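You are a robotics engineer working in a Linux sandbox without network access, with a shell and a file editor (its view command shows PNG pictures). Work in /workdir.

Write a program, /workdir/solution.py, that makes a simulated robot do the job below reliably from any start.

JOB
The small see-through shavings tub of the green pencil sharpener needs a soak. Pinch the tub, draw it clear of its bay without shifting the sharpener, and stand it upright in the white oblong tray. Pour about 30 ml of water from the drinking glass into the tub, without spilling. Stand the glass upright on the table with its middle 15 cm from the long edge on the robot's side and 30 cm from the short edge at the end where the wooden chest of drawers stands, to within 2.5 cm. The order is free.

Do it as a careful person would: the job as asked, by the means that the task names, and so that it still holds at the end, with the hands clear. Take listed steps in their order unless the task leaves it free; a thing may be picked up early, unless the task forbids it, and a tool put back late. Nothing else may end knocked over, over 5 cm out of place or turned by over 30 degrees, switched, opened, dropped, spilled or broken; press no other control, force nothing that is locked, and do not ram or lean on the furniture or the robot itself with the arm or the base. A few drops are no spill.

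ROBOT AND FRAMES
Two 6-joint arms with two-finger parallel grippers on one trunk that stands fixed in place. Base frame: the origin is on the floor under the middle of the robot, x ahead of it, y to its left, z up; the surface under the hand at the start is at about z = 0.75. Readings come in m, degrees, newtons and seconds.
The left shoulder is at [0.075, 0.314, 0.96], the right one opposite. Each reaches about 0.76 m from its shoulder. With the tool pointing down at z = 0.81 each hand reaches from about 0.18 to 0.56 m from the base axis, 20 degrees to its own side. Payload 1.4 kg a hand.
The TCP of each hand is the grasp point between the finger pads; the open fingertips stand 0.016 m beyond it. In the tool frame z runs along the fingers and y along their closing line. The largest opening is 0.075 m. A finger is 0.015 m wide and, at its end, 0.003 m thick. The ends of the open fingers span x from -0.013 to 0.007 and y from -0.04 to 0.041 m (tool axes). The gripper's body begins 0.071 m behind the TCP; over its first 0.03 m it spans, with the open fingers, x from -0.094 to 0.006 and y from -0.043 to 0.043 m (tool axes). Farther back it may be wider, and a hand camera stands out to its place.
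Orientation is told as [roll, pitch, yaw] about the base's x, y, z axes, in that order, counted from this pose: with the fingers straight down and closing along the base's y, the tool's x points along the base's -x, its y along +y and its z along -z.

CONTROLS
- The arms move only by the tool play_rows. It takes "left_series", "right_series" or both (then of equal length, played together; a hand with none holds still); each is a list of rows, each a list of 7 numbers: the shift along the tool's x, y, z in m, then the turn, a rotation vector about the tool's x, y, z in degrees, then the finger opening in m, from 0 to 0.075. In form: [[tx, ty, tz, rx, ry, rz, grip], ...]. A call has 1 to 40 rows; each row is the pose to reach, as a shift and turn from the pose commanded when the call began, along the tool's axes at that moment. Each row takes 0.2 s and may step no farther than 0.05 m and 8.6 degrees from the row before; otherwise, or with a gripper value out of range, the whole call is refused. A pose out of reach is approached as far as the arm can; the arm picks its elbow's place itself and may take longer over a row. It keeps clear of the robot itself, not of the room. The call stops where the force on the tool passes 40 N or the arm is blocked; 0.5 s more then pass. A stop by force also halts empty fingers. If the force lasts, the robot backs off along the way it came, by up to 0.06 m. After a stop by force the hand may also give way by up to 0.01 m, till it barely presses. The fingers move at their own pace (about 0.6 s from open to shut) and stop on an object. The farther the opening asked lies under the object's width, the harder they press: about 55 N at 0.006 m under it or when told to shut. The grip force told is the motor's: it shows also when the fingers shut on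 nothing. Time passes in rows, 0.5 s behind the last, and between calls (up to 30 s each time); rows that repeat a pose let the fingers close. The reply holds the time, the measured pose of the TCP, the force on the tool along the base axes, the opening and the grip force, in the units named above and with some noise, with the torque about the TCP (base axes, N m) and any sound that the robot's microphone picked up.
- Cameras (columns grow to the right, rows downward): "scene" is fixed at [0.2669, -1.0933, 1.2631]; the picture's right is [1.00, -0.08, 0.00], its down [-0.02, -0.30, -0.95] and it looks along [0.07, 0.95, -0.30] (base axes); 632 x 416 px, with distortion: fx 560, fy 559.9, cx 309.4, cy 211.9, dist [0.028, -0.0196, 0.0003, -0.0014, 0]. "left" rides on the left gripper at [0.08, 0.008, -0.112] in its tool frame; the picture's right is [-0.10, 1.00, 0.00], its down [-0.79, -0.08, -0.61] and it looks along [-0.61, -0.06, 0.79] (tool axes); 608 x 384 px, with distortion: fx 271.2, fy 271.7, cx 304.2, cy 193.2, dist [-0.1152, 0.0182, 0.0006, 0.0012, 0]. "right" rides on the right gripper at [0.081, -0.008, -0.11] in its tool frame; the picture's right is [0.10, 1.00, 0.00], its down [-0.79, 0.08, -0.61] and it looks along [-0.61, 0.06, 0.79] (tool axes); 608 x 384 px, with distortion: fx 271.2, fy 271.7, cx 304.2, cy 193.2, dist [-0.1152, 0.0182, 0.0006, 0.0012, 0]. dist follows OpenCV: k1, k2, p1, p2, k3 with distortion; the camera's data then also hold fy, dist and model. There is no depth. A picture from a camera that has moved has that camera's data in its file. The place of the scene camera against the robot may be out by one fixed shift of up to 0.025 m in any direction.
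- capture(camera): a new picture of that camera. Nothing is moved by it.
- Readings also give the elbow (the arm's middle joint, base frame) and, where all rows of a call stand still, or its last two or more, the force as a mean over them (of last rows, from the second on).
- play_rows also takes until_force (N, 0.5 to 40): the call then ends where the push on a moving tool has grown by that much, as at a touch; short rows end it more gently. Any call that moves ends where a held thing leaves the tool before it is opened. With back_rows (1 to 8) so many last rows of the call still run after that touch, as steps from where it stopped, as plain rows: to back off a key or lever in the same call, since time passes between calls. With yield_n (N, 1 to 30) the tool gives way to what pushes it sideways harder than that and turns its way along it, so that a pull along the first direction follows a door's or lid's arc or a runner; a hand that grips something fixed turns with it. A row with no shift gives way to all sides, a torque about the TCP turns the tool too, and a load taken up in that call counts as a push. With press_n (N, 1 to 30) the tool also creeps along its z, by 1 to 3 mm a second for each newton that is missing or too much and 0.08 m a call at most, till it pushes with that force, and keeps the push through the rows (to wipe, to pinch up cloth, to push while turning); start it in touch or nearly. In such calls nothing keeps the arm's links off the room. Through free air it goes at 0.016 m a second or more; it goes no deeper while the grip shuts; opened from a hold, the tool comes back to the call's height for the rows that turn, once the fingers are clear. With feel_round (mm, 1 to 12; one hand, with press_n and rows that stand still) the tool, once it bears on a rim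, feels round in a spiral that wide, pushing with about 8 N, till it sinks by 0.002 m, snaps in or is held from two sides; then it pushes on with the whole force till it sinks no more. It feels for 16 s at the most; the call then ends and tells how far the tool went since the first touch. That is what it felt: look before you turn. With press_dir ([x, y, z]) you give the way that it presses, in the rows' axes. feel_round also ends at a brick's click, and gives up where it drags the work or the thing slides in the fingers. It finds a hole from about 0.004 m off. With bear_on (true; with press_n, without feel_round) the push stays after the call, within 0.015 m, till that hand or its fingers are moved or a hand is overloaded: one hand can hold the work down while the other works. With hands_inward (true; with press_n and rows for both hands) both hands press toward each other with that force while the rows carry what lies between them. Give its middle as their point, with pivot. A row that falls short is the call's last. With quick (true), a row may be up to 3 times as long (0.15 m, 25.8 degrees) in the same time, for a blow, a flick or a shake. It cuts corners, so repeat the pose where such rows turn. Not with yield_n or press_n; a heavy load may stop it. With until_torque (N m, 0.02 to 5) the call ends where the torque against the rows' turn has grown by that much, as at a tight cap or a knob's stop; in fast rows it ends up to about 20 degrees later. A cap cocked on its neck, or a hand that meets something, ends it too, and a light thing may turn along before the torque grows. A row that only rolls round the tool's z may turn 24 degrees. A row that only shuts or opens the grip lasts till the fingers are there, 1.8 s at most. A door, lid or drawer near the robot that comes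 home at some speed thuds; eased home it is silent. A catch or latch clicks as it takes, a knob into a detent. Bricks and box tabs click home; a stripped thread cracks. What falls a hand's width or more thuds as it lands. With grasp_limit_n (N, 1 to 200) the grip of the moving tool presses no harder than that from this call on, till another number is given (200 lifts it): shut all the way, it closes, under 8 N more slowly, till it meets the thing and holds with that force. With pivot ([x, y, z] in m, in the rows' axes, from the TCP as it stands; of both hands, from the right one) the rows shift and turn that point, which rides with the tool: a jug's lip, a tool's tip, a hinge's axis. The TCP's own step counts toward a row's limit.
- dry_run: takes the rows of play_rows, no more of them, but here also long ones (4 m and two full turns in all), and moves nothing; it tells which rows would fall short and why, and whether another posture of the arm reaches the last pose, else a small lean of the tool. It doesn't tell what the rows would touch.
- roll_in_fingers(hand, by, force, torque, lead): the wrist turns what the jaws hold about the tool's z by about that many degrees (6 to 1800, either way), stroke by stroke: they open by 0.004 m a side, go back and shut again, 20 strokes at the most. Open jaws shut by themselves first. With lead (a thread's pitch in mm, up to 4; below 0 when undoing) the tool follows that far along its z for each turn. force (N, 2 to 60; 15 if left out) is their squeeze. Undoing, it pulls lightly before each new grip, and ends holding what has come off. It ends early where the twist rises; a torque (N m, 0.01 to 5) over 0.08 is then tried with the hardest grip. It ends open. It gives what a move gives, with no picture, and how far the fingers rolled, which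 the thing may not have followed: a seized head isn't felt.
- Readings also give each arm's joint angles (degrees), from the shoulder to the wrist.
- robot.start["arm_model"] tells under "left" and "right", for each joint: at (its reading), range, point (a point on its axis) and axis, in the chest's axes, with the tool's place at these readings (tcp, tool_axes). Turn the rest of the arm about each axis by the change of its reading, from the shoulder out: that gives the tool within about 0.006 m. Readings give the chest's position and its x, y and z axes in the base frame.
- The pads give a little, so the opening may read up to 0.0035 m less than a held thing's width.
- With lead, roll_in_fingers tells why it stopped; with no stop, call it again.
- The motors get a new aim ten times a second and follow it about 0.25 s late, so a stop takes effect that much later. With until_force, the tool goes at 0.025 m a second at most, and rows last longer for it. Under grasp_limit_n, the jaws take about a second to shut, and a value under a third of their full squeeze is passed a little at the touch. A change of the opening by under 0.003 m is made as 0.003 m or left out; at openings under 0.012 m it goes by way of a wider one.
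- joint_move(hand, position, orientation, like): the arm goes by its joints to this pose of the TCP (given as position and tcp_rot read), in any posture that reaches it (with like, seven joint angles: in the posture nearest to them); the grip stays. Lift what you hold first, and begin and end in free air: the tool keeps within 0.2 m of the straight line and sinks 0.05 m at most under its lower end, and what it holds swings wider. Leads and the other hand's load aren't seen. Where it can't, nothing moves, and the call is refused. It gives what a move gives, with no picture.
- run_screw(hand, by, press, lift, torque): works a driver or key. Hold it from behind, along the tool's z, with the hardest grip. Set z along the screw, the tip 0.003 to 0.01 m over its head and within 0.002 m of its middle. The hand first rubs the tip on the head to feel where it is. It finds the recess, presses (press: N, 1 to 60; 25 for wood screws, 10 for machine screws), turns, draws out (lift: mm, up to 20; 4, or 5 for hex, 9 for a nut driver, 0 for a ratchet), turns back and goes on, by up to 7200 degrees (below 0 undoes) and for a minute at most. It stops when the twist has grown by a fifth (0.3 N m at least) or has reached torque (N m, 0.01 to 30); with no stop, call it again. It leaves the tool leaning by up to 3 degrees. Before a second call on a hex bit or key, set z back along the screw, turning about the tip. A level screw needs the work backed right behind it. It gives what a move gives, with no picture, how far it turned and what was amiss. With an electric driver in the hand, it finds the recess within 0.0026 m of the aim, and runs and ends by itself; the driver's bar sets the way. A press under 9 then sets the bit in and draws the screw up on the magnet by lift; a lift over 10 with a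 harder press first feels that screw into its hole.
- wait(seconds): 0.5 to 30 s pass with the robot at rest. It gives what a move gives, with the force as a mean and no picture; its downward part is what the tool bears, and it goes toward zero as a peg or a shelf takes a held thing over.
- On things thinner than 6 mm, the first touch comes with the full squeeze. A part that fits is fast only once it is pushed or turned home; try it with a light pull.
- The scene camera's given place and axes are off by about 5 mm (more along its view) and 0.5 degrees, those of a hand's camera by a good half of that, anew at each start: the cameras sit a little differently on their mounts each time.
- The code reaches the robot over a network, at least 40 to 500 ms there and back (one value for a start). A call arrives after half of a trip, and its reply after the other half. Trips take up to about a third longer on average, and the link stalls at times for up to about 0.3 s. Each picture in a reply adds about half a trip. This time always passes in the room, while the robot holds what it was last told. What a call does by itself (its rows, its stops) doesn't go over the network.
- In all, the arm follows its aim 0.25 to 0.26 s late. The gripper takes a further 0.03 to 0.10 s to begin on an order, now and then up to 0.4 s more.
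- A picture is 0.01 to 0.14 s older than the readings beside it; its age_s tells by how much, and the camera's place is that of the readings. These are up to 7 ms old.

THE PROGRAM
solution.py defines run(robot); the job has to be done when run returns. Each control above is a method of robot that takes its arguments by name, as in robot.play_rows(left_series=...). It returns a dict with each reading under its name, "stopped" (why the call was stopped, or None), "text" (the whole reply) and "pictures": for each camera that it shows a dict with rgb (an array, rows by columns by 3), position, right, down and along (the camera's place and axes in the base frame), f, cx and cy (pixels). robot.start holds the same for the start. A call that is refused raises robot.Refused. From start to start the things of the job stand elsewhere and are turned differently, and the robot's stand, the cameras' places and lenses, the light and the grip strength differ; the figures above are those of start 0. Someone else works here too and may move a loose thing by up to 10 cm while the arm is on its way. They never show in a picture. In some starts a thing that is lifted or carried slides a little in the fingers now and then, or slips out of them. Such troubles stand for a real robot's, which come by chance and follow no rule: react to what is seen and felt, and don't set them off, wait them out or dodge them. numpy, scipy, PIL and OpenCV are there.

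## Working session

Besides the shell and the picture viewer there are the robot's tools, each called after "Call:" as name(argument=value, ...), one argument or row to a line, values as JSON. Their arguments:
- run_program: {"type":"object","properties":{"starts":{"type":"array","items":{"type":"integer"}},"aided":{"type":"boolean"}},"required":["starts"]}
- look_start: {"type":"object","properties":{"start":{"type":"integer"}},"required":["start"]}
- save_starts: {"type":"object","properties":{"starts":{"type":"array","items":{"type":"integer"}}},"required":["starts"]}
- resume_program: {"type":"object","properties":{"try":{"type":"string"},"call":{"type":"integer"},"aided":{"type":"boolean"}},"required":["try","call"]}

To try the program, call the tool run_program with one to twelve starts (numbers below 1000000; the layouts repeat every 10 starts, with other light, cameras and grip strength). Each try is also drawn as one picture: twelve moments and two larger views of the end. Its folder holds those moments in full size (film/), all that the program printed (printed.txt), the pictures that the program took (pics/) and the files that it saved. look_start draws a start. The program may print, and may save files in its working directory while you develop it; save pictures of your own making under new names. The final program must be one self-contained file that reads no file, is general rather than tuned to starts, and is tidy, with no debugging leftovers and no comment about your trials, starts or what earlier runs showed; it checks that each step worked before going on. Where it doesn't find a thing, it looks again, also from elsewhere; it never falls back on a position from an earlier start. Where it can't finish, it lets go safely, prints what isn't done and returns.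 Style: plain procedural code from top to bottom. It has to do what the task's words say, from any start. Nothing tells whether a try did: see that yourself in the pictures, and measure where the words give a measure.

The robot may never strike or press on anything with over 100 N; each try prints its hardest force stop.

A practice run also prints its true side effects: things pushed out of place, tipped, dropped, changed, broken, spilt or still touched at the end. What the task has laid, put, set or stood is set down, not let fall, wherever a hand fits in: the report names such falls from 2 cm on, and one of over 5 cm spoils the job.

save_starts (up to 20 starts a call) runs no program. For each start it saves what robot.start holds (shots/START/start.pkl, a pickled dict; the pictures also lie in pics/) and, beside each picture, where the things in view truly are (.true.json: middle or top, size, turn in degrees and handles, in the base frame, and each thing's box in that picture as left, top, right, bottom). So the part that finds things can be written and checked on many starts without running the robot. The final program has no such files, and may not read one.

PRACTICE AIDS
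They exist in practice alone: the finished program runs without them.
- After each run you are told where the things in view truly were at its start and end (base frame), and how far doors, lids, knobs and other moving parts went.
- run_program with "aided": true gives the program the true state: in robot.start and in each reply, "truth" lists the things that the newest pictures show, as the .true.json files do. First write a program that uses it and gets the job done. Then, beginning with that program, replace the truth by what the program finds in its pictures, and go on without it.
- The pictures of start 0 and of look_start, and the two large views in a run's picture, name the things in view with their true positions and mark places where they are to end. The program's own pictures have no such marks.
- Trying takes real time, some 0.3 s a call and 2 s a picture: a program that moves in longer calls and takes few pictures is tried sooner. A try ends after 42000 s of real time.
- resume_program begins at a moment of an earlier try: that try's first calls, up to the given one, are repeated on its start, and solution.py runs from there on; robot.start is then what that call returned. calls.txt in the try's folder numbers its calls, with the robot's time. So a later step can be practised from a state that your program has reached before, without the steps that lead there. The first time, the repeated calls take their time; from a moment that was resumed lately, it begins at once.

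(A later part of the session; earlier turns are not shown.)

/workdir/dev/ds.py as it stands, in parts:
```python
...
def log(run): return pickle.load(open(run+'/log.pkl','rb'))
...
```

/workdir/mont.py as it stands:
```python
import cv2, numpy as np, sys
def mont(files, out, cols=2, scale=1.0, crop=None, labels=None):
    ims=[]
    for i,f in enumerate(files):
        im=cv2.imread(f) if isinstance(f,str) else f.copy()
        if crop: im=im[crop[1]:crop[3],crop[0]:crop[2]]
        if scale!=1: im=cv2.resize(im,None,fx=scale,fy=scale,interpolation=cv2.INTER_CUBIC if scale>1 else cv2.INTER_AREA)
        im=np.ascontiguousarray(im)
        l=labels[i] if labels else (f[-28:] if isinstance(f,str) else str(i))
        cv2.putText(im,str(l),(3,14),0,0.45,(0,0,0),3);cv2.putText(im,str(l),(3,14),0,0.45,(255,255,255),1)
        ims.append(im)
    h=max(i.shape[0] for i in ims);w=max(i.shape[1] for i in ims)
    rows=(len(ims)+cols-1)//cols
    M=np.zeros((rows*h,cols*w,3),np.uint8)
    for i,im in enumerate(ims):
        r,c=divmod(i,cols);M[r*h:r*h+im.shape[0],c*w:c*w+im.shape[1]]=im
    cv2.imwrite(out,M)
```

```bash
cd /workdir; cut -c1-220 runs/027_start142/say.txt | head -150
```

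```text
[1] move left 11 2.8 [ 2.   3.2  1.   0.4 -0.5 -0.2] [0.3, 0.6, 1.9] 0.0751
[2] move right 11 5.6 [-0.6 -1.1  0.3  0.   0.   0.1] [0.9, -1.5, 1.3] 0.0751
[3] move left 12 8.6 [ 0.1  1.   0.1  0.1 -0.3 -0.4] [-3.6, 0.4, -1.5] 0.0751
[5] move left 16 12.6 [ 0.2  0.2 -0.5 -0.1 -0.  -0. ] [2.1, -0.9, 0.8] 0.0751
[7] move left 15 16.3 [-1.1  0.2  0.  -0.   0.1 -0.1] [-5.2, -0.5, -1.2] 0.0751
[9] move left 11 19.3 [ 0.   0.3 -0.4  0.2 -0.   0.2] [-5.2, 3.0, -2.9] 0.0751
[11] move left 15 23.1 [ 0.7  0.1 -1.3  0.   0.1 -0. ] [0.9, -1.4, -1.0] 0.0751
[13] move left 19 27.6 [ 0.   1.3  0.   0.3 -0.2  0.1] [0.5, -0.8, -1.6] 0.0751
[14] move right 12 31.1 [-0.8  0.8 -0.5  0.  -0.3  0.1] [-3.3, -0.6, -1.7] 0.0751
[16] move right 16 35.0 [-0.4  0.3 -0.7  0.1 -0.1  0.1] [0.5, -2.0, -0.6] 0.0751
[18] move right 15 38.8 [-0.4  0.3 -0.7 -0.1  0.2 -0. ] [-4.3, 0.8, -1.5] 0.0751
[20] move right 11 41.7 [-0.8  0.9 -1.  -0.2  0.1 -0. ] [-2.5, -2.0, -0.6] 0.0751
[22] move right 15 45.4 [-0.9 -0.5 -1.7 -0.   0.   0.1] [2.1, 2.4, 1.2] 0.0751
[24] move right 19 50.0 [-0.9  0.7  3.  -0.1 -0.1 -0. ] [0.0, 0.9, -1.7] 0.0751
[24] map 606 621
[24] edge [ -0.128 179.483] [0.669] 0.2602
[24] edge [ 0.512 89.359] [0.674] 0.3043
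[24] sharpener 0.5343
[24] goal [0.28  0.209] sharpener [0.001 0.002]
[24] find tray [(0.91, 0), (0.58, 18), (0.91, 0), (0.91, 0), (0.48, 28), (0.5, 31), (0.33, 203), (0.46, 42)] [0.281 0.029 0.75 ] -0.0007 0.9132 0.0428
[24] find glass [(0.44, 0), (0.13, 521), (0.13, 491), (0.15, 265), (0.12, 518), (0.14, 441), (0.11, 423), (0.12, 500)] [ 0.199 -0.135  0.75 ] 0.0462 0.4372 0.0077
[24] find tub [(0.53, 0), (0.18, 112), (0.22, 670), (0.52, 0), (0.17, 69), (0.21, 639), (0.17, 686), (0.14, 115)] [0.348 0.276 0.75 ] -0.0001 0.5251 0.0044
[24] grasp tub 1.6993 left pitch 25 yaw -41
[25] move left 14 83.4 [-0.5 -0.6 -2.   0.   0.3 -0.3] [0.4, 0.7, 1.1] 0.0359
[26] locate left 180 181 [-0.719  0.049 -0.633 -0.158  0.081  0.056]
[26] again tub 0.5822 [ 0.5  1.   0.1 -0.   0.  -0.5] -0.0
[27] move left 4 85.2 [-0.6  0.2 -1.4  0.1  0.4  0. ] [0.0, -0.3, 1.9] 0.0359
[28] move left 6 87.0 [-2.   0.8 -1.3  0.1  0.4 -0. ] [0.8, -0.9, 2.1] 0.0359
[29] locate left 104 104 [ 0.073 -0.933 -0.128 -0.118 -0.027 -0.191]
[29] again tub 0.5428 [-0.6 -0.7  0.1 -0.  -0.   0.4] 0.0002
[30] move left 2 88.4 [-2.7  1.  -1.5  0.1  0.6 -0.1] [1.1, -1.0, -0.3] 0.0359
[31] move left 2 89.4 [-1.9  0.1 -1.1 -0.1  0.5  0.2] [1.0, 0.1, -2.3] 0.0359
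[32] move left 2 90.4 [ 1.5 -1.8  0.2  0.1 -0.4 -0.2] [0.2, 0.7, -2.3] 0.0359
[33] move left 2 91.4 [ 2.2 -0.1  1.4 -0.  -0.6 -0.2] [1.4, -1.4, -1.3] 0.0359
[34] width 0.0024
[35] move left 7 96.4 [ 0.8  0.2  0.6  0.1 -0.3  0.3] [-0.9, -0.6, -3.3] 0.0027
[36] locate left 140 148 [-0.67  -1.362 -0.216 -0.033 -0.036 -0.147]
[36] hold tub [0.51, 0.51, 0.51, 0.51, 0.15, 0.51, 0.51] [-1.3 -0.5  0.9  0.9  0.3  0. ] tilt 0.8 ml 0.0
[38] move left 42 106.8 [-0.3 -0.7 -0.3 -0.  -0.2  0.3] [-2.6, 2.9, -0.3] 0.0027
[39] locate left 68 68 [ 2.08   1.953 -1.885  0.48  -0.169  0.177]
[39] hold tub [0.54, 0.54, 0.54, 0.25, 0.26, 0.54, 0.54] [ 1.9 -1.2 -1.9 -0.5 -1.2  0.8] tilt 1.3 ml 0.0
[39] again tray 0.674 [-0.4  1.5 -0.3 -0.1 -0.1 -0.4] -0.0009
[40] move left 4 108.8 [ 1.7 -1.4  1.  -0.3 -0.3  0.2] [-1.3, 2.6, 0.9] 0.0027
[41] move left 2 109.8 [-0.2  0.1 -1.   0.3  0.  -0.2] [-1.4, 1.5, 0.0] 0.0027
[42] move left 5 111.4 [ 0.3 -0.5  4.7 -0.1 -0.4 -0.1] [-0.7, 0.9, 5.3] 0.0027
[43] move left 2 112.4 [ 0.5 -0.4  4.8 -0.1 -0.4 -0.1] [0.3, 1.0, 5.8] 0.0027
[45] move left 7 116.0 [-1.1  0.7 -1.2  0.2  0.3 -0.3] [-0.4, -0.4, -2.4] 0.0356
[46] locate left 59 59 [-0.469  0.161 -1.177  0.27  -0.019 -0.244]
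[46] again tub 0.4781 [ 1.4  1.  -0.   0.  -0.  -0.2] 0.0001
[47] move left 25 121.9 [ 1.3 -0.1 -0.1 -0.   0.1 -0. ] [0.7, -1.2, -2.3] 0.0356
[47] grasp glass 2.6097 left pitch 15 yaw 170
[48] move left 33 132.0 [-1.6  0.6  0.5  0.  -0.1 -0.1] [-1.3, 3.3, -0.9] 0.0356
[49] locate left 187 187 [ 2.168 -0.876 -1.836  0.426  0.134  0.109]
[49] again glass 0.5473 [ 0.  -0.4  0.   0.   0.   0.1] 0.0454
[50] move left 4 134.0 [ 0.4  0.9  0.9 -0.1 -0.2 -0.2] [0.9, 0.0, 1.3] 0.0356
[51] move left 6 135.8 [-0.4  0.7  0.4  0.1  0.  -0.2] [-0.3, 0.6, 0.5] 0.0356
[52] locate left 130 130 [ 2.088 -0.275 -0.839  0.253  0.223  0.149]
[52] again glass 0.5191 [-0.3 -0.2  0.1  0.   0.  -0. ] 0.0453
[53] move left 2 137.4 [-0.4  0.7 -0.5  0.3  0.1 -0.1] [-1.6, 6.4, -0.3] 0.0356
[54] width 0.0057
[55] move left 8 141.6 [-0.  -1.5  2.9 -0.3  0.   0. ] [-4.2, 6.3, -2.8] 0.0035
[56] locate left 191 191 [-0.266 -1.759  2.395 -0.116  0.107 -0.147]
[56] hold glass [0.37, 0.38, 0.4, 0.49, 0.49, 0.38, 0.37] [ 4.  -1.3 19.7  1.   0.9 -0.8] tilt 1.5 ml 122.1
[56] TROUBLE the glass has slid too far down in the fingers
[57] !! stopped in row 9 (left hand): the held thing left the tool; the commanded pose is now the measured one ['stopped in row 9 (left hand): the held thing left the tool; the commanded pose is now the measured one']
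[59] move left 34 154.9 [ 2.  -0.1  0.4 -0.1  0.3 -0.2] [2.6, 2.5, 1.5] 0.0359
[60] move right 4 156.3 [-0.5  1.4  0.9 -0.2 -0.  -0.3] [2.1, -2.0, 1.6] 0.0751
[61] move left 4 157.7 [ 2.9 -0.5  0.5 -0.   0.2 -0.3] [3.1, 1.2, 0.5] 0.0359
[62] move right 4 159.1 [-0.5 -0.7 -0.8 -0.   0.2 -0.1] [-2.1, 2.2, -2.5] 0.0751
[63] move left 12 162.2 [ 2.3 -1.1  1.1  0.4  0.1 -0.5] [-2.4, -0.5, -1.6] 0.0751
[65] move left 16 166.1 [ 2.3 -0.5  0.1  0.1  0.1 -0.1] [2.4, -0.7, 2.3] 0.0751
[67] move left 15 169.8 [ 0.8 -1.4  0.2  0.1  0.4 -0.3] [-4.5, -0.6, -1.7] 0.0751
[69] move left 11 172.8 [ 1.6 -2.5  0.5  0.4 -0.  -0.3] [-3.2, 5.4, -2.1] 0.0751
[71] move left 15 176.5 [-0.4 -0.6 -1.   0.1  0.2 -0.4] [3.2, -2.9, 0.6] 0.0751
[73] move left 20 181.3 [ 5.6  0.8  3.7  0.4 -0.3 -0.4] [2.4, 1.8, 0.0] 0.0751
[74] move right 13 184.8 [ 0.5 -0.1  1.1 -0.1  0.1 -0. ] [-3.8, -0.6, -0.8] 0.0751
[76] move right 16 188.8 [-0.1  0.6 -0.3  0.3  0.2 -0.2] [2.8, 0.2, 1.7] 0.0751
[78] move right 15 192.5 [-0.8 -1.  -1.2  0.1  0.6 -0.2] [-3.1, 0.1, -1.0] 0.0751
[80] move right 11 195.4 [ 0.7 -0.9 -0.2 -0.1  0.2 -0.2] [-4.8, -4.2, -2.0] 0.0751
[82] move right 15 199.2 [ 1.1  0.2 -1.9 -0.2  0.3 -0.1] [3.7, 2.1, 1.2] 0.0751
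[84] move right 21 204.2 [ 0.4  3.2  1.9  0.2  0.  -0.2] [4.0, -0.5, 1.0] 0.0751
[84] map 674 695
[84] edge [ -0.128 179.627] [0.572] 0.2467
[84] edge [ 0.511 90.138] [0.681] 0.2929
[84] sharpener 0.5174
[84] goal [0.279 0.212] sharpener [ 0.002 -0.001]
[84] find tray [(0.9, 0), (0.58, 17), (0.53, 23), (0.5, 38), (0.45, 35), (0.9, 0), (0.4, 202), (0.43, 57)] [0.28 0.03 0.75] 0.0002 0.9022 0.019
[84] find glass [(0.41, 0), (0.18, 492), (0.15, 165), (0.13, 527), (0.11, 478), (0.12, 169), (0.12, 483), (0.41, 0)] [ 0.258 -0.133  0.75 ] 0.0437 0.4128 0.0085
[84] find tub [(0.33, 0), (0.19, 330), (0.19, 294), (0.16, 505), (0.17, 315), (0.19, 488), (0.15, 589), (0.17, 569)] [0.281 0.034 0.753] 0.0 0.4413 2.7505
[84] grasp glass 2.6492 left pitch 15 yaw -60
[85] move left 35 241.8 [-0.8 -0.5  1.4  0.1 -0.  -0.4] [-2.8, 4.7, -0.8] 0.0359
[86] locate left 244 244 [ 2.026 -1.084 -3.736  0.479  0.042 -0.005]
[86] again glass 0.439 [-0.2 -0.4  0.   0.   0.  -0.1] 0.0439
[87] move left 4 243.9 [-0.1  0.9  0.6  0.5  0.1 -0.4] [-0.2, 0.0, 1.1] 0.0359
[88] move left 6 245.7 [-1.   0.8 -0.2  0.2  0.1 -0.2] [-1.6, 5.3, 1.8] 0.0359
[89] locate left 126 126 [ 1.511  1.209 -2.519  0.237 -0.038  0.023]
[89] again glass 0.5213 [-0.2  0.2  0.   0.   0.   0. ] 0.0432
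[90] move left 2 247.2 [-0.6  1.1 -0.7  0.3  0.1 -0.2] [-0.9, 2.0, -0.5] 0.0359
[91] width 0.0054
[92] move left 8 251.1 [-0.6  0.5 -2.7  0.8  0.3 -0.4] [-0.4, -0.3, -5.3] 0.0054
[93] locate left 175 175 [ 0.31  -0.649 -0.365  0.077 -0.039 -0.042]
[93] hold glass [0.45, 0.45, 0.45, 0.29, 0.29, 0.36, 0.45] [-7.8 -1.1 -1.5 -1.7  1.5  1.5] tilt 2.0 ml 116.8
[94] move left 40 260.8 [-1.1 -1.2  0.5  0.   0.2 -0.4] [-0.6, 3.9, -2.4] 0.0054
[96] locate left 203 211 [ 0.614  0.481 -0.433 -0.07   0.122 -0.127]
[96] hold glass [0.45, 0.47, 0.47, 0.39, 0.3, 0.47, 0.46] [ 0.5  1.5 -0.9 -0.5  0.1 -0.1] tilt 0.5 ml 112.8
[96] again tub 0.3447 [ 1.1 -0.4  0.  -0.   0.   0.2] 0.0003
[97] move left 17 268.4 [-0.   0.3 -3.2  0.9  0.  -0.1] [-0.3, -1.8, -2.8] 0.0054
[98] locate left 170 171 [-1.908  1.043 -1.265  0.245 -0.365 -0.398]
[98] hold glass [0.39, 0.4, 0.35, 0.33, 0.08, 0.4, 0.4] [ 0.4 -0.7  3.9 -0.6 -0.8  0.4] tilt 41.9 ml 110.7
[98] again tub 0.3516 [ 0.3  1.   0.1 -0.   0.   0.1] 0.0005
[99] move left 3 270.6 [-0.3  1.9 -2.2  0.9  0.3 -0.3] [-0.1, -0.5, 0.0] 0.0054
[100] move left 2 271.6 [-0.6 -0.6 -1.8  0.   0.1 -0. ] [4.0, -2.4, -2.7] 0.0054
[101] pour 0 (70, 0, False) V 116.4533 ready 43.7782 steepest 69.4867 now 43.7904 true 43
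[104] locate left 212 219 [ 0.771  0.147 -0.334 -0.1    0.079 -0.069]
[104] hold glass [0.45, 0.45, 0.45, 0.42, 0.39, 0.44, 0.45] [ 1.6  0.9  2.6  0.6  1.1 -0.4] tilt 1.4 ml 79.2
[104] in hand 33.6311
[105] move left 26 288.6 [ 1.7  1.1 -1.   0.3  0.   0. ] [-0.8, 0.0, 0.2] 0.0049
[106] locate left 274 289 [-0.874 -0.5   -0.442  0.01   0.079 -0.041]
[106] hold glass [0.55, 0.55, 0.55, 0.55, 0.43, 0.55, 0.55] [ 1.4 -1.   5.4  0.5  0.8 -0. ] tilt 0.6 ml 84.1
[107] move left 3 290.9 [ 1.   0.7 -0.5  0.   0.2 -0.1] [0.1, 0.1, 0.2] 0.0049
[108] move left 5 292.5 [ 0.7  0.6  5.2  0.3  0.1 -0.2] [0.7, 0.0, 6.0] 0.0049
[109] move left 3 293.7 [ 1.1 -0.1  5.7  0.3 -0.1 -0.2] [-0.7, -0.1, 7.9] 0.0049
[111] move left 7 297.3 [ 1.  -0.9  0.1  0.1 -0.  -0.5] [0.3, 0.3, -2.2] 0.0359
[112] locate left 310 317 [-0.304  0.795 -1.413  0.19   0.224  0.232]
[112] again glass 0.5023 [ 0.5  2.2  0.   0.  -0.  -0.1] 0.0339
[112] poured 29.5696
[113] move left 16 301.9 [ 2.7 -0.8  0.9  0.3  0.5  0. ] [-0.8, -2.8, -2.1] 0.0359
[113] cpu 96.7238
```

```bash
cd /workdir; cat src/a_head.py
```

```text
"""Stands the shavings tub in the tray, pours 30 ml of water into it and stands the glass at its place.

The arms' readings are some degrees off, so every picture of a hand camera is first located against the
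pattern of the table top. That also calibrates the arms. Things are then found by fitting their outlines.
Poses are 4 x 4 matrices in the base frame; lengths are in m, angles in degrees and volumes in ml.
"""
import cv2
import numpy as np
from scipy.optimize import brentq
from scipy.spatial.transform import Rotation

# The job
POUR_ML, POUR_SLACK = 30.0, 5.0
FROM_LONG_EDGE, FROM_SHORT_EDGE = 0.15, 0.30
TABLE_Z = 0.75

# The things. Their frames lie in the middle of their undersides; sizes are half length, half width and height
SIZES = {"tub": np.array([0.038, 0.0316, 0.0396]), "tray": np.array([0.101, 0.071, 0.015]),
         "glass": np.array([0.037, 0.037, 0.085]), "sharpener": np.array([0.052, 0.052, 0.135]),
         "beam": np.array([0.116, 0.435, 0.063]), "pole": np.array([0.03, 0.03, 0.7]),
         "left shoulder": np.array([0.06, 0.055, 0.3]), "right shoulder": np.array([0.06, 0.055, 0.3])}
TRAY_FLOOR = np.array([0.086, 0.056, 0.004])
GLASS_HEIGHT, GLASS_FLOOR, GLASS_WALL = 0.085, 0.005, 0.0034
GLASS_RADIUS, GLASS_TAPER = 0.0301, 0.044  # the inner radius at height z is GLASS_RADIUS + GLASS_TAPER * z
GLASS_MOUTH = GLASS_RADIUS + GLASS_TAPER * GLASS_HEIGHT
WEIR = 0.0245  # ml/s over the lip for the square of the ml that stand above it
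EMPTY_WEIGHT, ML_WEIGHT = {"tub": 0.2, "glass": 1.5}, 0.0098  # N
SQUEEZE = {"tub": 20, "glass": 200}  # N; the glass takes all that the gripper has

# The robot
SIDE = {"left": 1, "right": -1}
WRIST = np.array([-0.044, 0.0, -0.1662])  # where the last two axes cross, in the tool frame
UPPER_ARM, FOREARM, FOREARM_CRANK, WRIST_LINK = 0.264, 0.2522, 13.76, 0.074
JOINT_LAG = np.array([0.2, 0.55, 0.5, 0.35, 0.3, 0.3])  # how far friction holds each joint back
JOINT_GIVE = np.array([0.72, 0.72, 0.72, 5.7, 5.7, 5.7])  # degrees per N m
HAND_WEIGHT, HAND_CENTRE = 10.0, np.array([-0.04, 0.0, -0.12])
BEAM_PLACE = np.array([0.046, 0.0, 0.796])  # the arms stand on this beam, which may overhang the table
ON_THE_BEAM = {"pole": (-0.04, 0.0, 0.859), "left shoulder": (0.06, 0.3, 0.859), "right shoulder": (0.06, -0.3, 0.859)}
OPEN, AJAR = 0.075, 0.036
UP = np.array([0.0, 0.0, 1.0])
FINGERS_DOWN = np.diag([-1.0, 1.0, -1.0, 1.0])

# Pictures are redrawn as those of this pinhole camera, and the table top on a grid of 1 mm
FOCAL, CENTRE, PICTURE = 272.0, np.array([390.0, 250.0]), (780, 500)
PINHOLE = np.array([[FOCAL, 0, CENTRE[0]], [0, FOCAL, CENTRE[1]], [0, 0, 1]])
CELL, GRID_ORIGIN, GRID_SHAPE = 0.001, np.array([0.03, -0.72]), (850, 1400)
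EDGE_SCALE = 10000  # edge strengths are kept as whole numbers, to save memory

# Fitting: how far a thing may be from a guess (shift, turn, water level)
STANDING_SPREAD = (0.003, 0.003, 0.0001, 0.05, 0.05, 3.0, 0.004)
LEANING_SPREAD = (0.003, 0.003, 0.003, 4.0, 4.0, 3.0, 0.004)
HELD_SPREAD = (0.0015, 0.0008, 0.0015, 0.8, 0.8, 0.8, 0.002)
SLID_SPREAD = (0.003, 0.001, 0.003, 1.0, 4.0, 1.5, 0.003)
# The scores from which a thing counts as seen: where it was expected, in a search of many views and in one of a single view
STILL_THERE, FOUND, FOUND_AT_A_GLANCE = 0.2, 0.26, 0.38


class Trouble(Exception):
    """A step did not work out."""


# ---------------------------------------------------------------- geometry

def unit(v):
    return v / (np.linalg.norm(v, axis=-1, keepdims=True) + 1e-12)


def pose(shift=(0, 0, 0), turn=(0, 0, 0)):
    """The pose, or stack of poses, with this position and rotation vector."""
    shift, turn = np.broadcast_arrays(np.asarray(shift, float), np.asarray(turn, float))
    out = np.zeros(shift.shape[:-1] + (4, 4))
    out[..., :3, :3] = Rotation.from_rotvec(np.radians(turn)).as_matrix()
    out[..., :3, 3] = shift
    out[..., 3, 3] = 1
    return out


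def standing(x, y, yaw=0.0, z=TABLE_Z):
    return pose((x, y, z), (0, 0, yaw))


def inv(frame):
    return np.linalg.inv(frame)


def apply(frame, points):
    return np.asarray(points, float) @ frame[:3, :3].T + frame[:3, 3]


def difference(a, b):
    """The shift and the turn, along the outer axes, that lead from pose b to pose a."""
    turn = Rotation.from_matrix(a[:3, :3] @ b[:3, :3].T).as_rotvec(degrees=True)
    return np.concatenate([a[:3, 3] - b[:3, 3], turn])


def nudged(frame, change):
    """The pose after such a shift and turn."""
    out = pose(turn=change[..., 3:6]) @ frame
    out[..., :3, 3] = frame[:3, 3] + change[..., :3]
    return out


def heading(v):
    return np.degrees(np.arctan2(v[1], v[0]))


def tilt_of(frame):
    return np.degrees(np.arccos(np.clip(frame[2, 2], -1, 1)))


def box_corners(low, high):
    return np.array([(x, y, z) for x in (low[0], high[0]) for y in (low[1], high[1]) for z in (low[2], high[2])])


def corners_of(name):
    return box_corners(SIZES[name] * (-1, -1, 0), SIZES[name])


# ---------------------------------------------------------------- the arms

def arm_base(hand):
    return np.array([0.06, 0.3 * SIDE[hand], 0.96])


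def arm_posture(hand, tool):
    """A point on each joint's axis, the axes, and how many degrees the joints have to spare."""
    wrist = apply(tool, WRIST)
    out = unit((wrist - arm_base(hand)) * (1, 1, 0))
    across = np.array([-out[1], out[0], 0.0])
    sideways = tool[:3, 2] @ across
    link = unit(tool[:3, 2] - sideways * across)
    swing_axis = (link @ out) * UP - link[2] * out
    shoulder = arm_base(hand) + 0.02 * out
    knuckle = wrist - WRIST_LINK * link
    span = np.linalg.norm(knuckle - shoulder)
    bend = np.arccos(np.clip((span ** 2 - UPPER_ARM ** 2 - FOREARM ** 2) / (2 * UPPER_ARM * FOREARM), -1, 1))
    lean = (np.arctan2((knuckle - shoulder) @ out, knuckle[2] - shoulder[2])
            - np.arctan2(FOREARM * np.sin(bend), UPPER_ARM + FOREARM * np.cos(bend)))
    elbow = shoulder + UPPER_ARM * (np.sin(lean) * out + np.cos(lean) * UP)
    nod = np.degrees(np.arctan2(-link[2], link @ out) - lean - bend) - FOREARM_CRANK + 90
    swing = np.degrees(np.arcsin(sideways))
    roll = np.degrees(np.arctan2(tool[:3, 1] @ swing_axis, -tool[:3, 0] @ swing_axis))
    slack = UPPER_ARM + FOREARM - 0.003 - span
    spare = min(600 * slack, 150 - np.degrees(bend), 88 - abs(nod), 80 - abs(swing), 118 - abs(roll))
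    return (np.array([arm_base(hand), shoulder, elbow, knuckle, wrist, wrist]),
            np.array([UP, across, across, across, swing_axis, tool[:3, 2]]), spare)


def joint_effects(hand, tool, weight_at):
    """The tool's shift and turn for a degree of each joint, and the joints' torques from 1 N of weight."""
    points, axes, _ = arm_posture(hand, tool)
    effects = np.vstack([np.radians(np.cross(axes, tool[:3, 3] - points)).T, axes.T])
    return effects, -np.cross(axes, weight_at - points)[:, 2]


def load_of(world, hand):
    """The weight of what the hand holds, and where that acts in the tool frame."""
    held = world["held"]
    return (held["weight"], apply(held["grip"], 0.035 * UP)) if held and held["hand"] == hand else (0.0, np.zeros(3))


def error_modes(hand, tool, load):
    """The ways in which the true hand may differ from its reading, each at its likely size."""
    weight = HAND_WEIGHT + load[0]
    effects, torques = joint_effects(hand, tool, apply(tool, (HAND_WEIGHT * HAND_CENTRE + load[0] * load[1]) / weight))
    mount = np.kron(np.diag([0.001, 0.4]), tool[:3, :3])
    modes = np.hstack([effects * (1.0, 0.7, 0.9, 2.5, 1.8, 2.0), effects * torques * weight * 0.2, mount, np.eye(6, 3) * 0.006])
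    return np.hstack([modes * (hand == "left"), modes * (hand == "right")])


def read_pose(reply, hand):
    turn = Rotation.from_euler("xyz", reply[hand + "_tcp_rot"], degrees=True).as_rotvec(degrees=True)
    return pose(reply[hand + "_position"], turn) @ FINGERS_DOWN


def reading_error(world, hand, tool):
    return error_modes(hand, tool, load_of(world, hand)) @ world["calibration"]


def tool_pose(world, hand):
    """Where the tool truly is."""
    read = read_pose(world["reply"], hand)
    return nudged(read, reading_error(world, hand, read))


def hand_pose(x, y, z, yaw=0.0, pitch=0.0):
    """The tool with its fingers down, then pitched away from its camera, which faces the yaw."""
    return pose((x, y, z), (0, 0, yaw)) @ pose(turn=(0, -pitch, 0)) @ FINGERS_DOWN


def sweep(hand, start, end, count):
    """Poses from start (left out) to end, swinging round the arm's base. What is upright stays so."""
    ends = []
    for tool in (start, end):
        wrist = apply(tool, WRIST) - arm_base(hand)
        bearing = heading(wrist)
        yaw = bearing + (heading(tool[:3, 1]) - bearing + 90) % 360 - 180
        ends.append(np.array([np.hypot(*wrist[:2]), 0, wrist[2], bearing, yaw]))
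    first, last = (pose(turn=-yaw * UP) @ pose(-tool[:3, 3]) @ tool for (*_, yaw), tool in zip(ends, (start, end)))
    part = np.arange(1, count + 1)[:, None] / count
    reach, bearing, yaw = np.split(ends[0] + part * (ends[1] - ends[0]), [3, 4], axis=1)
    wrists = pose(arm_base(hand), bearing * UP) @ pose(reach, (yaw - bearing) * UP)
    return list(wrists @ nudged(first, part * difference(last, first)) @ pose(-WRIST))


def aim_for(world, hand, tool):
    """What the joints must aim at for the tool to be truly at this pose, with what it holds."""
    weight, centre = load_of(world, hand)
    effects, torques = joint_effects(hand, tool, apply(tool, centre))
    return nudged(tool, world["trim"][hand] - reading_error(world, hand, tool) - effects @ (weight * torques * JOINT_GIVE))


def play(world, hand, aims, **options):
    """Takes the joints through these aims, one a row, leading each joint by as much as it lags."""
    for first in range(0, len(aims), 40):
        back, rows = inv(world["command"][hand]), []
        for aim in aims[first:first + 40]:
            effects, _ = joint_effects(hand, aim, aim[:3, 3])
            turns = np.linalg.lstsq(effects, difference(aim, world["aim"][hand]), rcond=1e-5)[0]
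            world["lead"][hand] = np.clip(world["lead"][hand] + 3 * turns, -JOINT_LAG, JOINT_LAG)
            world["aim"][hand], world["command"][hand] = aim, nudged(aim, effects @ world["lead"][hand])
            rows.append(difference(back @ world["command"][hand], np.eye(4)).tolist() + [world["opening"][hand]])
        reply = world["reply"] = world["robot"].play_rows(**{hand + "_series": rows}, **options)
        if reply["stopped"] or "out of reach" in reply["text"]:
            take_up_reading(world, hand)
            raise Trouble(f"the {hand} arm was stopped ({reply['stopped'] or 'out of reach'})")


def take_up_reading(world, hand):
    """Goes on from where the arm reads to be."""
    world["aim"][hand] = world["command"][hand] = read_pose(world["reply"], hand)
    world["lead"][hand], world["trim"][hand] = np.zeros(6), np.zeros(6)


def move(world, hand, *tools, pace=1.0, **options):
    """Moves the tool through these true poses."""
    aims = [world["aim"][hand]]
    for tool in tools:
        goal = aim_for(world, hand, tool)
        rough = [aims[-1]] + sweep(hand, aims[-1], goal, 6)
        steps = np.array([difference(b, a) for a, b in zip(rough, rough[1:])])
        longest = np.linalg.norm(steps.reshape(-1, 2, 3), axis=2) / (0.03, 6.0)
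        aims += sweep(hand, aims[-1], goal, int(6 * longest.max() / pace) + 1)
    play(world, hand, aims[1:] + aims[-1:], **options)
    note("move", hand, len(aims), world["reply"]["t"], (difference(tool_pose(world, hand), tools[-1]) * MM).round(1), world["reply"][hand + "_contact_force"], world["reply"][hand + "_grip_width"])  #DEV


def settle(world, hand, tool, pace=0.3):
    """Moves to a true pose nearby and corrects what is left over."""
    for _ in range(4):
        move(world, hand, tool, pace=pace)
        miss = difference(tool, tool_pose(world, hand))
        if np.linalg.norm(miss / ([0.0025] * 3 + [1.0] * 3)) < 1:
            return
        if np.linalg.norm(miss[:3]) > 0.02:
            raise Trouble(f"something holds the {hand} arm back")
        world["trim"][hand] += 0.7 * miss
```

```bash
cd /workdir; cat src/e_plan.py
```

```text
# ---------------------------------------------------------------- planning

def filled(corners):
    """Points about a centimetre apart all over a convex body."""
    a, b = np.triu_indices(len(corners))
    points = np.linspace(corners[a], corners[b], 9).reshape(-1, 3)
    return points[np.unique(np.round(points / 0.012), axis=0, return_index=True)[1]]


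GRIPPER_POINTS = np.vstack([filled(part) for part in gripper_parts(AJAR) + [box_corners((-0.08, -0.036, -0.2), (-0.008, 0.036, -0.13))]])
HAND_POINTS = np.vstack([GRIPPER_POINTS, filled(box_corners((0.064, -0.026, -0.134), (0.102, 0.026, -0.098)))])  # with the camera
BODY_POINTS = {"tub": filled(corners_of("tub")),
               "glass": np.array([apply(standing(0, 0, yaw, z), (GLASS_RADIUS + GLASS_TAPER * z + GLASS_WALL, 0, 0))
                                  for yaw in range(0, 360, 20) for z in np.linspace(0, GLASS_HEIGHT, 5)])}
BACKED_OFF = pose((0, 0, -0.065))


def gap_to(name, frame, points):
    half = SIZES[name] * (1, 1, 0.5)
    return np.linalg.norm((np.abs(apply(inv(frame), points) - half * UP) - half).clip(0), axis=1).min()


def room(world, points, ignored=()):
    """How far these points keep from the things on the table and from the robot's stand."""
    return min(gap_to(name, thing["pose"], points) for name, thing in world["things"].items() if name not in ignored)


def room_for_hand(world, hand, tools, points, ignored):
    """The same for points that ride with the tool. The robot itself keeps the gripper, as it reads, well off its beam."""
    gaps = [room(world, np.vstack([apply(tool, points) for tool in tools]), ignored)]
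    for tool in tools:
        if tool[0, 3] < 0.33 and tool[2, 3] < 0.95:
            read = nudged(tool, -reading_error(world, hand, tool))
            gaps.append(gap_to("beam", pose(BEAM_PLACE), apply(read, GRIPPER_POINTS)) - 0.016)
    return min(gaps)


def strain(world, hand, tools, points, ignored):
    """How awkward these poses are, for the joints and for the points that ride with the tool. Infinite if impossible."""
    spare = min(arm_posture(hand, tool)[2] for tool in tools)
    gap = room_for_hand(world, hand, tools, points, ignored) - 0.003 if spare > 1 else 0
    return 10 / spare + 0.01 / gap if gap > 0 else np.inf


def grips(name):
    """Ways to pinch a thing's wall on its -x side, each as the thing's pose in the tool frame and a demerit."""
    if name == "tub":
        wall, best_pitch = pose((0.001 - SIZES["tub"][0], 0, SIZES["tub"][2] - 0.008)), 15
    else:
        wall, best_pitch = pose((-GLASS_MOUTH - 0.0005, 0, GLASS_HEIGHT - 0.009), (0, -np.degrees(GLASS_TAPER), 0)), 25
    return [(inv(wall @ hand_pose(0, 0, 0, yaw, pitch)), ((pitch - best_pitch) / 30) ** 2)
            for yaw in (-90, 90) for pitch in (5, 15, 25, 35, 45)]


def pouring_pose(world, way, tilt):
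    """The glass at this tilt, on its way from beside the tub till its lip is a little short of the tub's middle.

    The way is the direction to pour in, the angle of the lip round the glass, and whether room is so short
    that the glass keeps high and starts above the tub.
    """
    yaw, lip_angle, cramped = way
    height = 0.014 + GLASS_HEIGHT * np.cos(np.radians(tilt)) ** 2
    lip = (-0.01, 0, max(height, 0.04)) if cramped else (-0.01 - 0.0015 * max(0, 36 - tilt), 0, np.clip(height, 0.02, 0.075))
    mouth = pose(apply(world["things"]["tub"]["pose"], SIZES["tub"] * UP), yaw * UP)
    return mouth @ pose(lip, (0, tilt, 0)) @ standing(-GLASS_MOUTH, 0, lip_angle, -GLASS_HEIGHT)


def best_way_to_pour(world, hand, grip):
    """The strain of the easiest way to pour, and that way."""
    steepest = pouring_tilt(water_volume(world["things"]["glass"]["level"]), POUR_ML - world["poured"]) + 2
    points = np.vstack([HAND_POINTS, apply(grip, BODY_POINTS["glass"])])
    ways = [(yaw, lip, cramped) for yaw in range(0, 360, 10) for lip in (-20, 0, 20) for cramped in (False, True)]
    return min((strain(world, hand, [pouring_pose(world, way, tilt) @ inv(grip) for tilt in (steepest, 40, 0)],
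                       points, ("glass", "tub")) + abs(way[1]) / 20 + 0.8 * way[2], way) for way in ways)


def best_stand(world, hand, name, grip, stands):
    """The strain of the easiest of these poses to take a thing from or to leave it at, and that pose."""
    least, best = np.inf, None
    for stand, demerit in sorted(stands, key=lambda entry: entry[1]):
        if demerit >= least:
            break
        tool = stand @ inv(grip)
        cost = demerit + strain(world, hand, [tool, tool @ BACKED_OFF, pose(0.03 * UP) @ tool], HAND_POINTS, (name, "tray"))
        if cost < least:
            least, best = cost, stand
    return least, best


def as_it_stands(name, frame):
    """The poses that look alike, each with no demerit."""
    return [(frame @ pose(turn=yaw * UP), 0) for yaw in range(0, 360, 180 if name == "tub" else 10)]


def tray_margin(world, tub):
    """How far the tub's corners keep inside the tray's floor."""
    corners = apply(inv(world["things"]["tray"]["pose"]) @ tub, corners_of("tub"))
    return (TRAY_FLOOR - np.abs(corners))[:, :2].min()


def stands_in_tray(world):
    """Poses for the tub in the tray. Those near its middle and with room for the glass are better."""
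    tubs = [world["things"]["tray"]["pose"] @ standing(x, 0, yaw, TRAY_FLOOR[2])
            for x in np.linspace(-0.045, 0.045, 11) for yaw in range(0, 360, 15)]
    tray = world["things"]["tray"]["pose"][:3, 3]
    return [(tub, 0.003 / tray_margin(world, tub) + 6 * np.linalg.norm(tub[:3, 3] - tray)
             + 40 * max(0, 0.09 - room(world, apply(tub, [0.06 * UP]), ("tub", "tray", "glass"))))
            for tub in tubs if tray_margin(world, tub) > 0.008]


def stands_near_goal(world):
    """Free poses for the glass. Those off its goal serve only to pass it to the other hand."""
    shifts = [(x, y, 0) for x in (-0.01, 0, 0.01) for y in (-0.01, 0, 0.01)]
    shifts += [(x, y, 0) for x in (-0.06, 0, 0.06) for y in np.arange(-0.3, 0.15, 0.05)]
    glasses = [(world["goal"] @ pose(shift), np.interp(np.linalg.norm(shift), (0, 0.025, 0.4), (0, 8, 16))) for shift in shifts]
    return [(stand, demerit) for glass, demerit in glasses if room(world, apply(glass, BODY_POINTS["glass"]), ("glass",)) > 0.006
            for stand, _ in as_it_stands("glass", glass)]


def best_grasp(world, name, onward):
    """The hand, the grip and the thing's pose for it that are easiest now and for what follows, onward(hand, grip).

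    A grasp that was chosen before counts as a little worse, so that one that keeps failing gives way to another.
    """
    options = []
    for hand in SIDE:
        for number, (grip, demerit) in enumerate(grips(name)):
            cost, stand = best_stand(world, hand, name, grip, as_it_stands(name, world["things"][name]["pose"]))
            if cost < np.inf:
                cost += demerit + onward(hand, grip) + 0.3 * world["grasps"].count((name, hand, number)) ** 2
                options.append((cost, hand, number, grip, stand))
    if not any(option[0] < np.inf for option in options):
        raise Trouble(f"no hand can take the {name} as it stands")
    cost, hand, number, grip, stand = min(options)
    world["grasps"].append((name, hand, number))
    note("grasp", name, cost, hand, "pitch", round(tilt_of(grip @ FINGERS_DOWN)), "yaw", round(heading(stand[:3, 0])))  #DEV
    return hand, grip, stand


def route(world, hand, start, goal):
    """Waypoints to the goal, as low as the things in between allow."""
    held, points, ignored = world["held"], HAND_POINTS, ()
    if held and held["hand"] == hand:
        points, ignored = np.vstack([points, apply(held["grip"], BODY_POINTS[held["name"]])]), (held["name"],)
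    for needed in np.clip(room_for_hand(world, hand, [goal], points, ignored) - 0.001, 0.004, (0.018, 0.008)):
        for rises in sorted(np.mgrid[0:0.2:0.015, 0:0.2:0.015].reshape(2, -1).T, key=np.linalg.norm):
            first, last = pose(rises[:, None] * UP) @ [start, goal]
            way = [first] + sweep(hand, first, last, 25)
            if (min(arm_posture(hand, tool)[2] for tool in way) >= min(0, arm_posture(hand, start)[2])
                    and room_for_hand(world, hand, way, points, ignored) >= needed):
                return [first, last, goal]
    raise Trouble(f"the {hand} arm has no free way")


# ---------------------------------------------------------------- how water leaves the glass

def brim_volume(tilt):
    """What the glass holds when the water just reaches the lip."""
    return water_volume(GLASS_HEIGHT - GLASS_MOUTH * np.tan(np.radians(tilt)), tilt)


def ready_tilt(volume):
    """A little short of the tilt at which the water reaches the lip."""
    return brentq(lambda tilt: brim_volume(tilt) - volume, 0, 89) - 8


def tipping(ready, steepest):
    """The tilts of one pour, a row each. It is brisk, since a trickle clings to the glass and runs down outside."""
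    return np.interp(np.arange(1, 22), (0, 5, 9, 21), (ready, steepest, ready - 4, 0))


def outflow(volume, tilts):
    """How much runs out during these rows. The lip is a weir: the flow goes with the square of what lies above it."""
    left = volume
    for tilt in np.interp(np.arange(0, len(tilts), 0.25), np.arange(len(tilts)), tilts):
        left -= 0.05 * WEIR * max(0, left - brim_volume(tilt)) ** 2
    return volume - left


def pouring_tilt(volume, wanted):
    ready = ready_tilt(volume)
    tilts = np.linspace(ready + 9, min(ready + 29, 89), 12)
    return np.interp(wanted, [outflow(volume, tipping(ready, steepest)) for steepest in tilts], tilts)
```

```bash
cd /workdir/dev; cat t19.py; python3 t19.py 027_start142 left 53 66 | cut -c1-260; ls ../runs/027_start142 ../runs/027_start142/film
```

```text
from ds import *
L=log(sys.argv[1]); h=sys.argv[2]
for k in range(int(sys.argv[3]),min(len(L),int(sys.argv[4]))):
    name,kw,r=L[k]
    t=[t for t in r.get('truth') or [] if (sys.argv[5:] or ['glass'])[0] in t['name']]
    print(k,name,[len(b) if isinstance(b,list) else b for a,b in kw.items()],r.get('t'),r.get(h+'_position'),r.get(h+'_tcp_rot'),r.get(h+'_grip_width'),r.get(h+'_finger_force'),*[(x['centre'],x['yaw'],x['tilt']) for x in t],r.get('stopped') or '')
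../runs/027_start142:
calls.txt
film
film.png
keep.pkl
log.pkl
pics
printed.txt
say.txt
solution.py

../runs/027_start142/film:
00_0s.png
01_13s.png
02_35s.png
03_50s.png
04_88s.png
05_111s.png
06_132s.png
07_156s.png
08_177s.png
09_199s.png
10_279s.png
11_302s.pngTraceback (most recent call last):
  File "/workdir/dev/t19.py", line 2, in <module>
    L=log(sys.argv[1]); h=sys.argv[2]
  File "/workdir/dev/ds.py", line 5, in log
    def log(run): return pickle.load(open(run+'/log.pkl','rb'))
                                     ~~~~^^^^^^^^^^^^^^^^^^^^^
FileNotFoundError: [Errno 2] No such file or directory: '027_start142/log.pkl'
```

```bash
cd /workdir/dev; python3 t19.py ../runs/027_start142 left 52 66 | cut -c1-260; cat ../runs/027_start142/printed.txt | head; ls ../runs/027_start142/pics | grep png | tr '\n' ' '; python3 - <<'E'
from ds import *
L=log('../runs/027_start142')
for k in (56,57,58,59): print(L[k][2]['text'][:700]); print()
print(L[57][1])
E
```

```text
52 capture ['left'] None None None None None ([0.2, -0.134, 0.793], 42.0, 0) 
53 play_rows [2] 137.4 [0.232, -0.1345, 0.8268] [-3.2, -13.3, -96.7] 0.0356 0.0 ([0.2, -0.134, 0.793], 42.0, 0) 
54 play_rows [4, 200] 139.4 [0.2327, -0.135, 0.8263] [-2.7, -13.2, -96.8] 0.0057 52.1 ([0.198, -0.139, 0.794], 51.0, 2) 
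55 play_rows [8] 141.6 [0.2572, -0.1369, 0.873] [-2.9, -14.2, -96.6] 0.0035 51.9 ([0.22, -0.138, 0.819], 49.0, 1) 
56 capture ['left'] None None None None None ([0.22, -0.138, 0.819], 49.0, 1) 
57 play_rows [15] 145.5 [0.2347, -0.13, 0.9799] [-1.7, -15.5, -87.8] 0.0 39.7 ([0.258, -0.132, 0.793], 52.0, 0) stopped in row 9 (left hand): the held thing left the tool; the commanded pose is now the measured one
58 play_rows [4] 147.5 [0.2352, -0.1298, 0.9801] [-1.7, -15.5, -87.7] 0.0359 0.1 ([0.258, -0.132, 0.793], 52.0, 0) 
59 play_rows [34] 154.9 [0.2401, 0.4857, 0.9885] [0.5, -8.3, 42.4] 0.0359 0.1 ([0.258, -0.132, 0.793], 52.0, 0) 
60 play_rows [4] 156.3 [0.2401, 0.4856, 0.9885] [0.5, -8.3, 42.4] 0.0359 0.0 ([0.258, -0.132, 0.793], 52.0, 0) 
61 play_rows [4] 157.7 [0.241, 0.4853, 0.9886] [0.5, -8.4, 42.3] 0.0359 0.0 ([0.258, -0.132, 0.793], 52.0, 0) 
62 play_rows [4] 159.1 [0.241, 0.4852, 0.9886] [0.5, -8.4, 42.3] 0.0359 0.1 ([0.258, -0.132, 0.793], 52.0, 0) 
63 play_rows [12] 162.2 [0.3921, 0.2414, 0.9493] [1.6, -1.1, 77.0] 0.0751 0.0 ([0.258, -0.132, 0.793], 52.0, 0) 
64 capture ['left'] None None None None None ([0.258, -0.132, 0.793], 52.0, 0) 
65 play_rows [16] 166.1 [0.2698, 0.192, 0.9585] [1.2, -3.8, -7.6] 0.0751 0.0 ([0.258, -0.132, 0.793], 52.0, 0) 
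Trouble: the glass has slid too far down in the fingers.
Trouble in letting go: the left arm was stopped (stopped in row 9 (left hand): the held thing left the tool; the commanded pose is now the measured one).
Done: 30 ml are in the tub.
000_left.png 000_right.png 000_scene.png 005_left.png 008_left.png 010_left.png 013_left.png 015_left.png 019_right.png 022_right.png 024_right.png 027_right.png 029_right.png 034_left.png 037_left.png 046_left.png 050_left.png 058_left.png 063_left.png 066_left.png 071_left.png 081_left.png 084_left.png 086_left.png 088_left.png 091_left.png 094_right.png 097_right.png 099_right.png 101_right.png 104_right.png 108_left.png 111_left.png 115_left.png 119_left.png 121_left.png 128_left.png 130_left.png 137_left.png taken

t: 145.5
left_position: [0.2347, -0.13, 0.9799]
left_tcp_rot: [-1.7, -15.5, -87.8]
left_contact_force: [-1.7, 3.4, -2.3]
left_moment: [-0.07, -0.04, 0.05]
left_grip_width: 0.0
left_finger_force: 39.7
left_joint angles: [67.2, 44.6, 0.0, 41.7, 79.7, 83.0, -19.9]
left_elbow: [0.1388, 0.1111, 1.148]
right_position: [0.2396, -0.4898, 0.9951]
right_tcp_rot: [-0.1, -10.6, -40.0]
right_contact_force: [0.5, 0.2, -0.4]
right_moment: [-0.01, -0.02, -0.02]
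right_grip_width: 0.0751
right_finger_force: 0.0
right_joint angles: [-46.3, -2.4, 0.0, 102.6, 69.3, 88.9, -6.1]
right_elbow: [0.0662, -0.3061, 1.224]
left joints allow a turn about the tool's z of: [100.0, -140.0]
chest position: [-0.0001, 0.0001, 0

t: 147.5
left_position: [0.2352, -0.1298, 0.9801]
left_tcp_rot: [-1.7, -15.5, -87.7]
left_contact_force: [0.6, 0.2, 0.5]
left_mean force: [0.22, -0.76, 0.31]
left_moment: [0.02, -0.03, 0.0]
left_grip_width: 0.0359
left_finger_force: 0.1
left_joint angles: [67.2, 44.6, 0.0, 41.7, 79.7, 83.0, -19.9]
left_elbow: [0.14, 0.111, 1.148]
right_position: [0.2396, -0.4898, 0.9951]
right_tcp_rot: [-0.1, -10.6, -40.0]
right_contact_force: [0.6, -0.2, 0.5]
right_mean force: [0.13, 0.02, 0.15]
right_moment: [0.02, 0.02, 0.0]
right_grip_width: 0.0751
right_finger_force: 0.1
right_joint angles: [-46.3, -2.4, 0.0, 102.6, 69.3, 88.9, -6.2]
right_elbow: [0.0662, -0.3061, 1.224]
left joints allow a turn about t

t: 154.9
left_position: [0.2401, 0.4857, 0.9885]
left_tcp_rot: [0.5, -8.3, 42.4]
left_contact_force: [2.6, 2.5, 1.5]
left_mean force: [3.44, 3.15, 1.76]
left_moment: [0.0, 0.0, -0.06]
left_grip_width: 0.0359
left_finger_force: 0.1
left_joint angles: [-45.3, -1.0, 0.0, 102.8, 69.9, 90.1, -2.9]
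left_elbow: [0.071, 0.3112, 1.2239]
right_position: [0.2396, -0.4898, 0.9951]
right_tcp_rot: [-0.1, -10.6, -40.0]
right_contact_force: [0.6, -0.5, 0.1]
right_mean force: [-0.21, 0.07, -0.02]
right_moment: [0.0, -0.01, -0.01]
right_grip_width: 0.0751
right_finger_force: 0.0
right_joint angles: [-46.3, -2.4, 0.0, 102.6, 69.3, 88.9, -6.2]
right_elbow: [0.0662, -0.3061, 1.224]
left joints allow a turn about

{'left_series': [[-0.004311890697169751, -0.0008272992791747702, -0.01162389670983599, -0.2081105632501552, -0.5584552194171011, -0.0817002373605817, 0.0], [-0.0076505790740598045, -0.0017724908796188932, -0.02108291907954718, -0.26808625700661187, -0.8723744975872489, -0.21663659846085487, 0.0], [-0.012504185352153918, -0.008008893255282784, -0.040108662761920044, -1.5900529989482473, -1.1665651635065304, -1.4897777317267045, 0.0], [-0.01509019969676828, -0.01311869301609997, -0.05525936359959771, -2.2104346488141107, -1.313249910394524, -2.933822240820436, 0.0], [-0.017582714830879642, -0.018181634573985805, -0.07043391625961792, -2.832133002499881, -1.4534859744944109, -4.3777591241085485, 0.0], [-0.01998047094806138, -0.02319909090738187, -0.08563096186523578, -3.4550695675490872, -1.587244849515171, -5.821593316608378, 0.0], [-0.022096065793142883, -0.02811511600667313, -0.10006289524456113, -4.035325165605305, -1.6214745078591901, -7.281345920411341, 0.0], [-0.022790730789363223, -0.03235015102759098, -0.10777399632502438, -4.259628895663799, -0.8408475588623401, -8.87148788552555, 0.0], [-0.019557257554782048, -0.031526481064862055, -0.09492421309430121, -4.584452552825137, -1.5669777048185511, -8.752870647170523, 0.0], [-0.015562028174537779, -0.030279928301035042, -0.07792191803880677, -4.585825861420244, -1.5699293336143603, -8.752390615077353, 0.0], [-0.011584493974161891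, -0.02902639976989793, -0.06093298918642509, -4.587199164876715, -1.5728809640617445, -8.751910578911147, 0.0], [-0.006964050365483976, -0.02774812372713803, -0.0420816009399918, -4.485663827256964, -1.345703778931966, -8.789054716811583, 0.0], [-0.0005462426629429529, -0.026587368257609184, -0.01894659309114044, -4.145200941033371, -0.5844015053001864, -8.913312509767394, 0.0], [0.0036848148747171128, -0.025488831248334648, -0.002037726977141774, -4.146580068733296, -0.587350464730486, -8.912832116166298, 0.0], [0.0036848148747171128, -0.025488831248334648, -0.002037726977141774, -4.146580068733296, -0.587350464730486, -8.912832116166298, 0.0]]}
```

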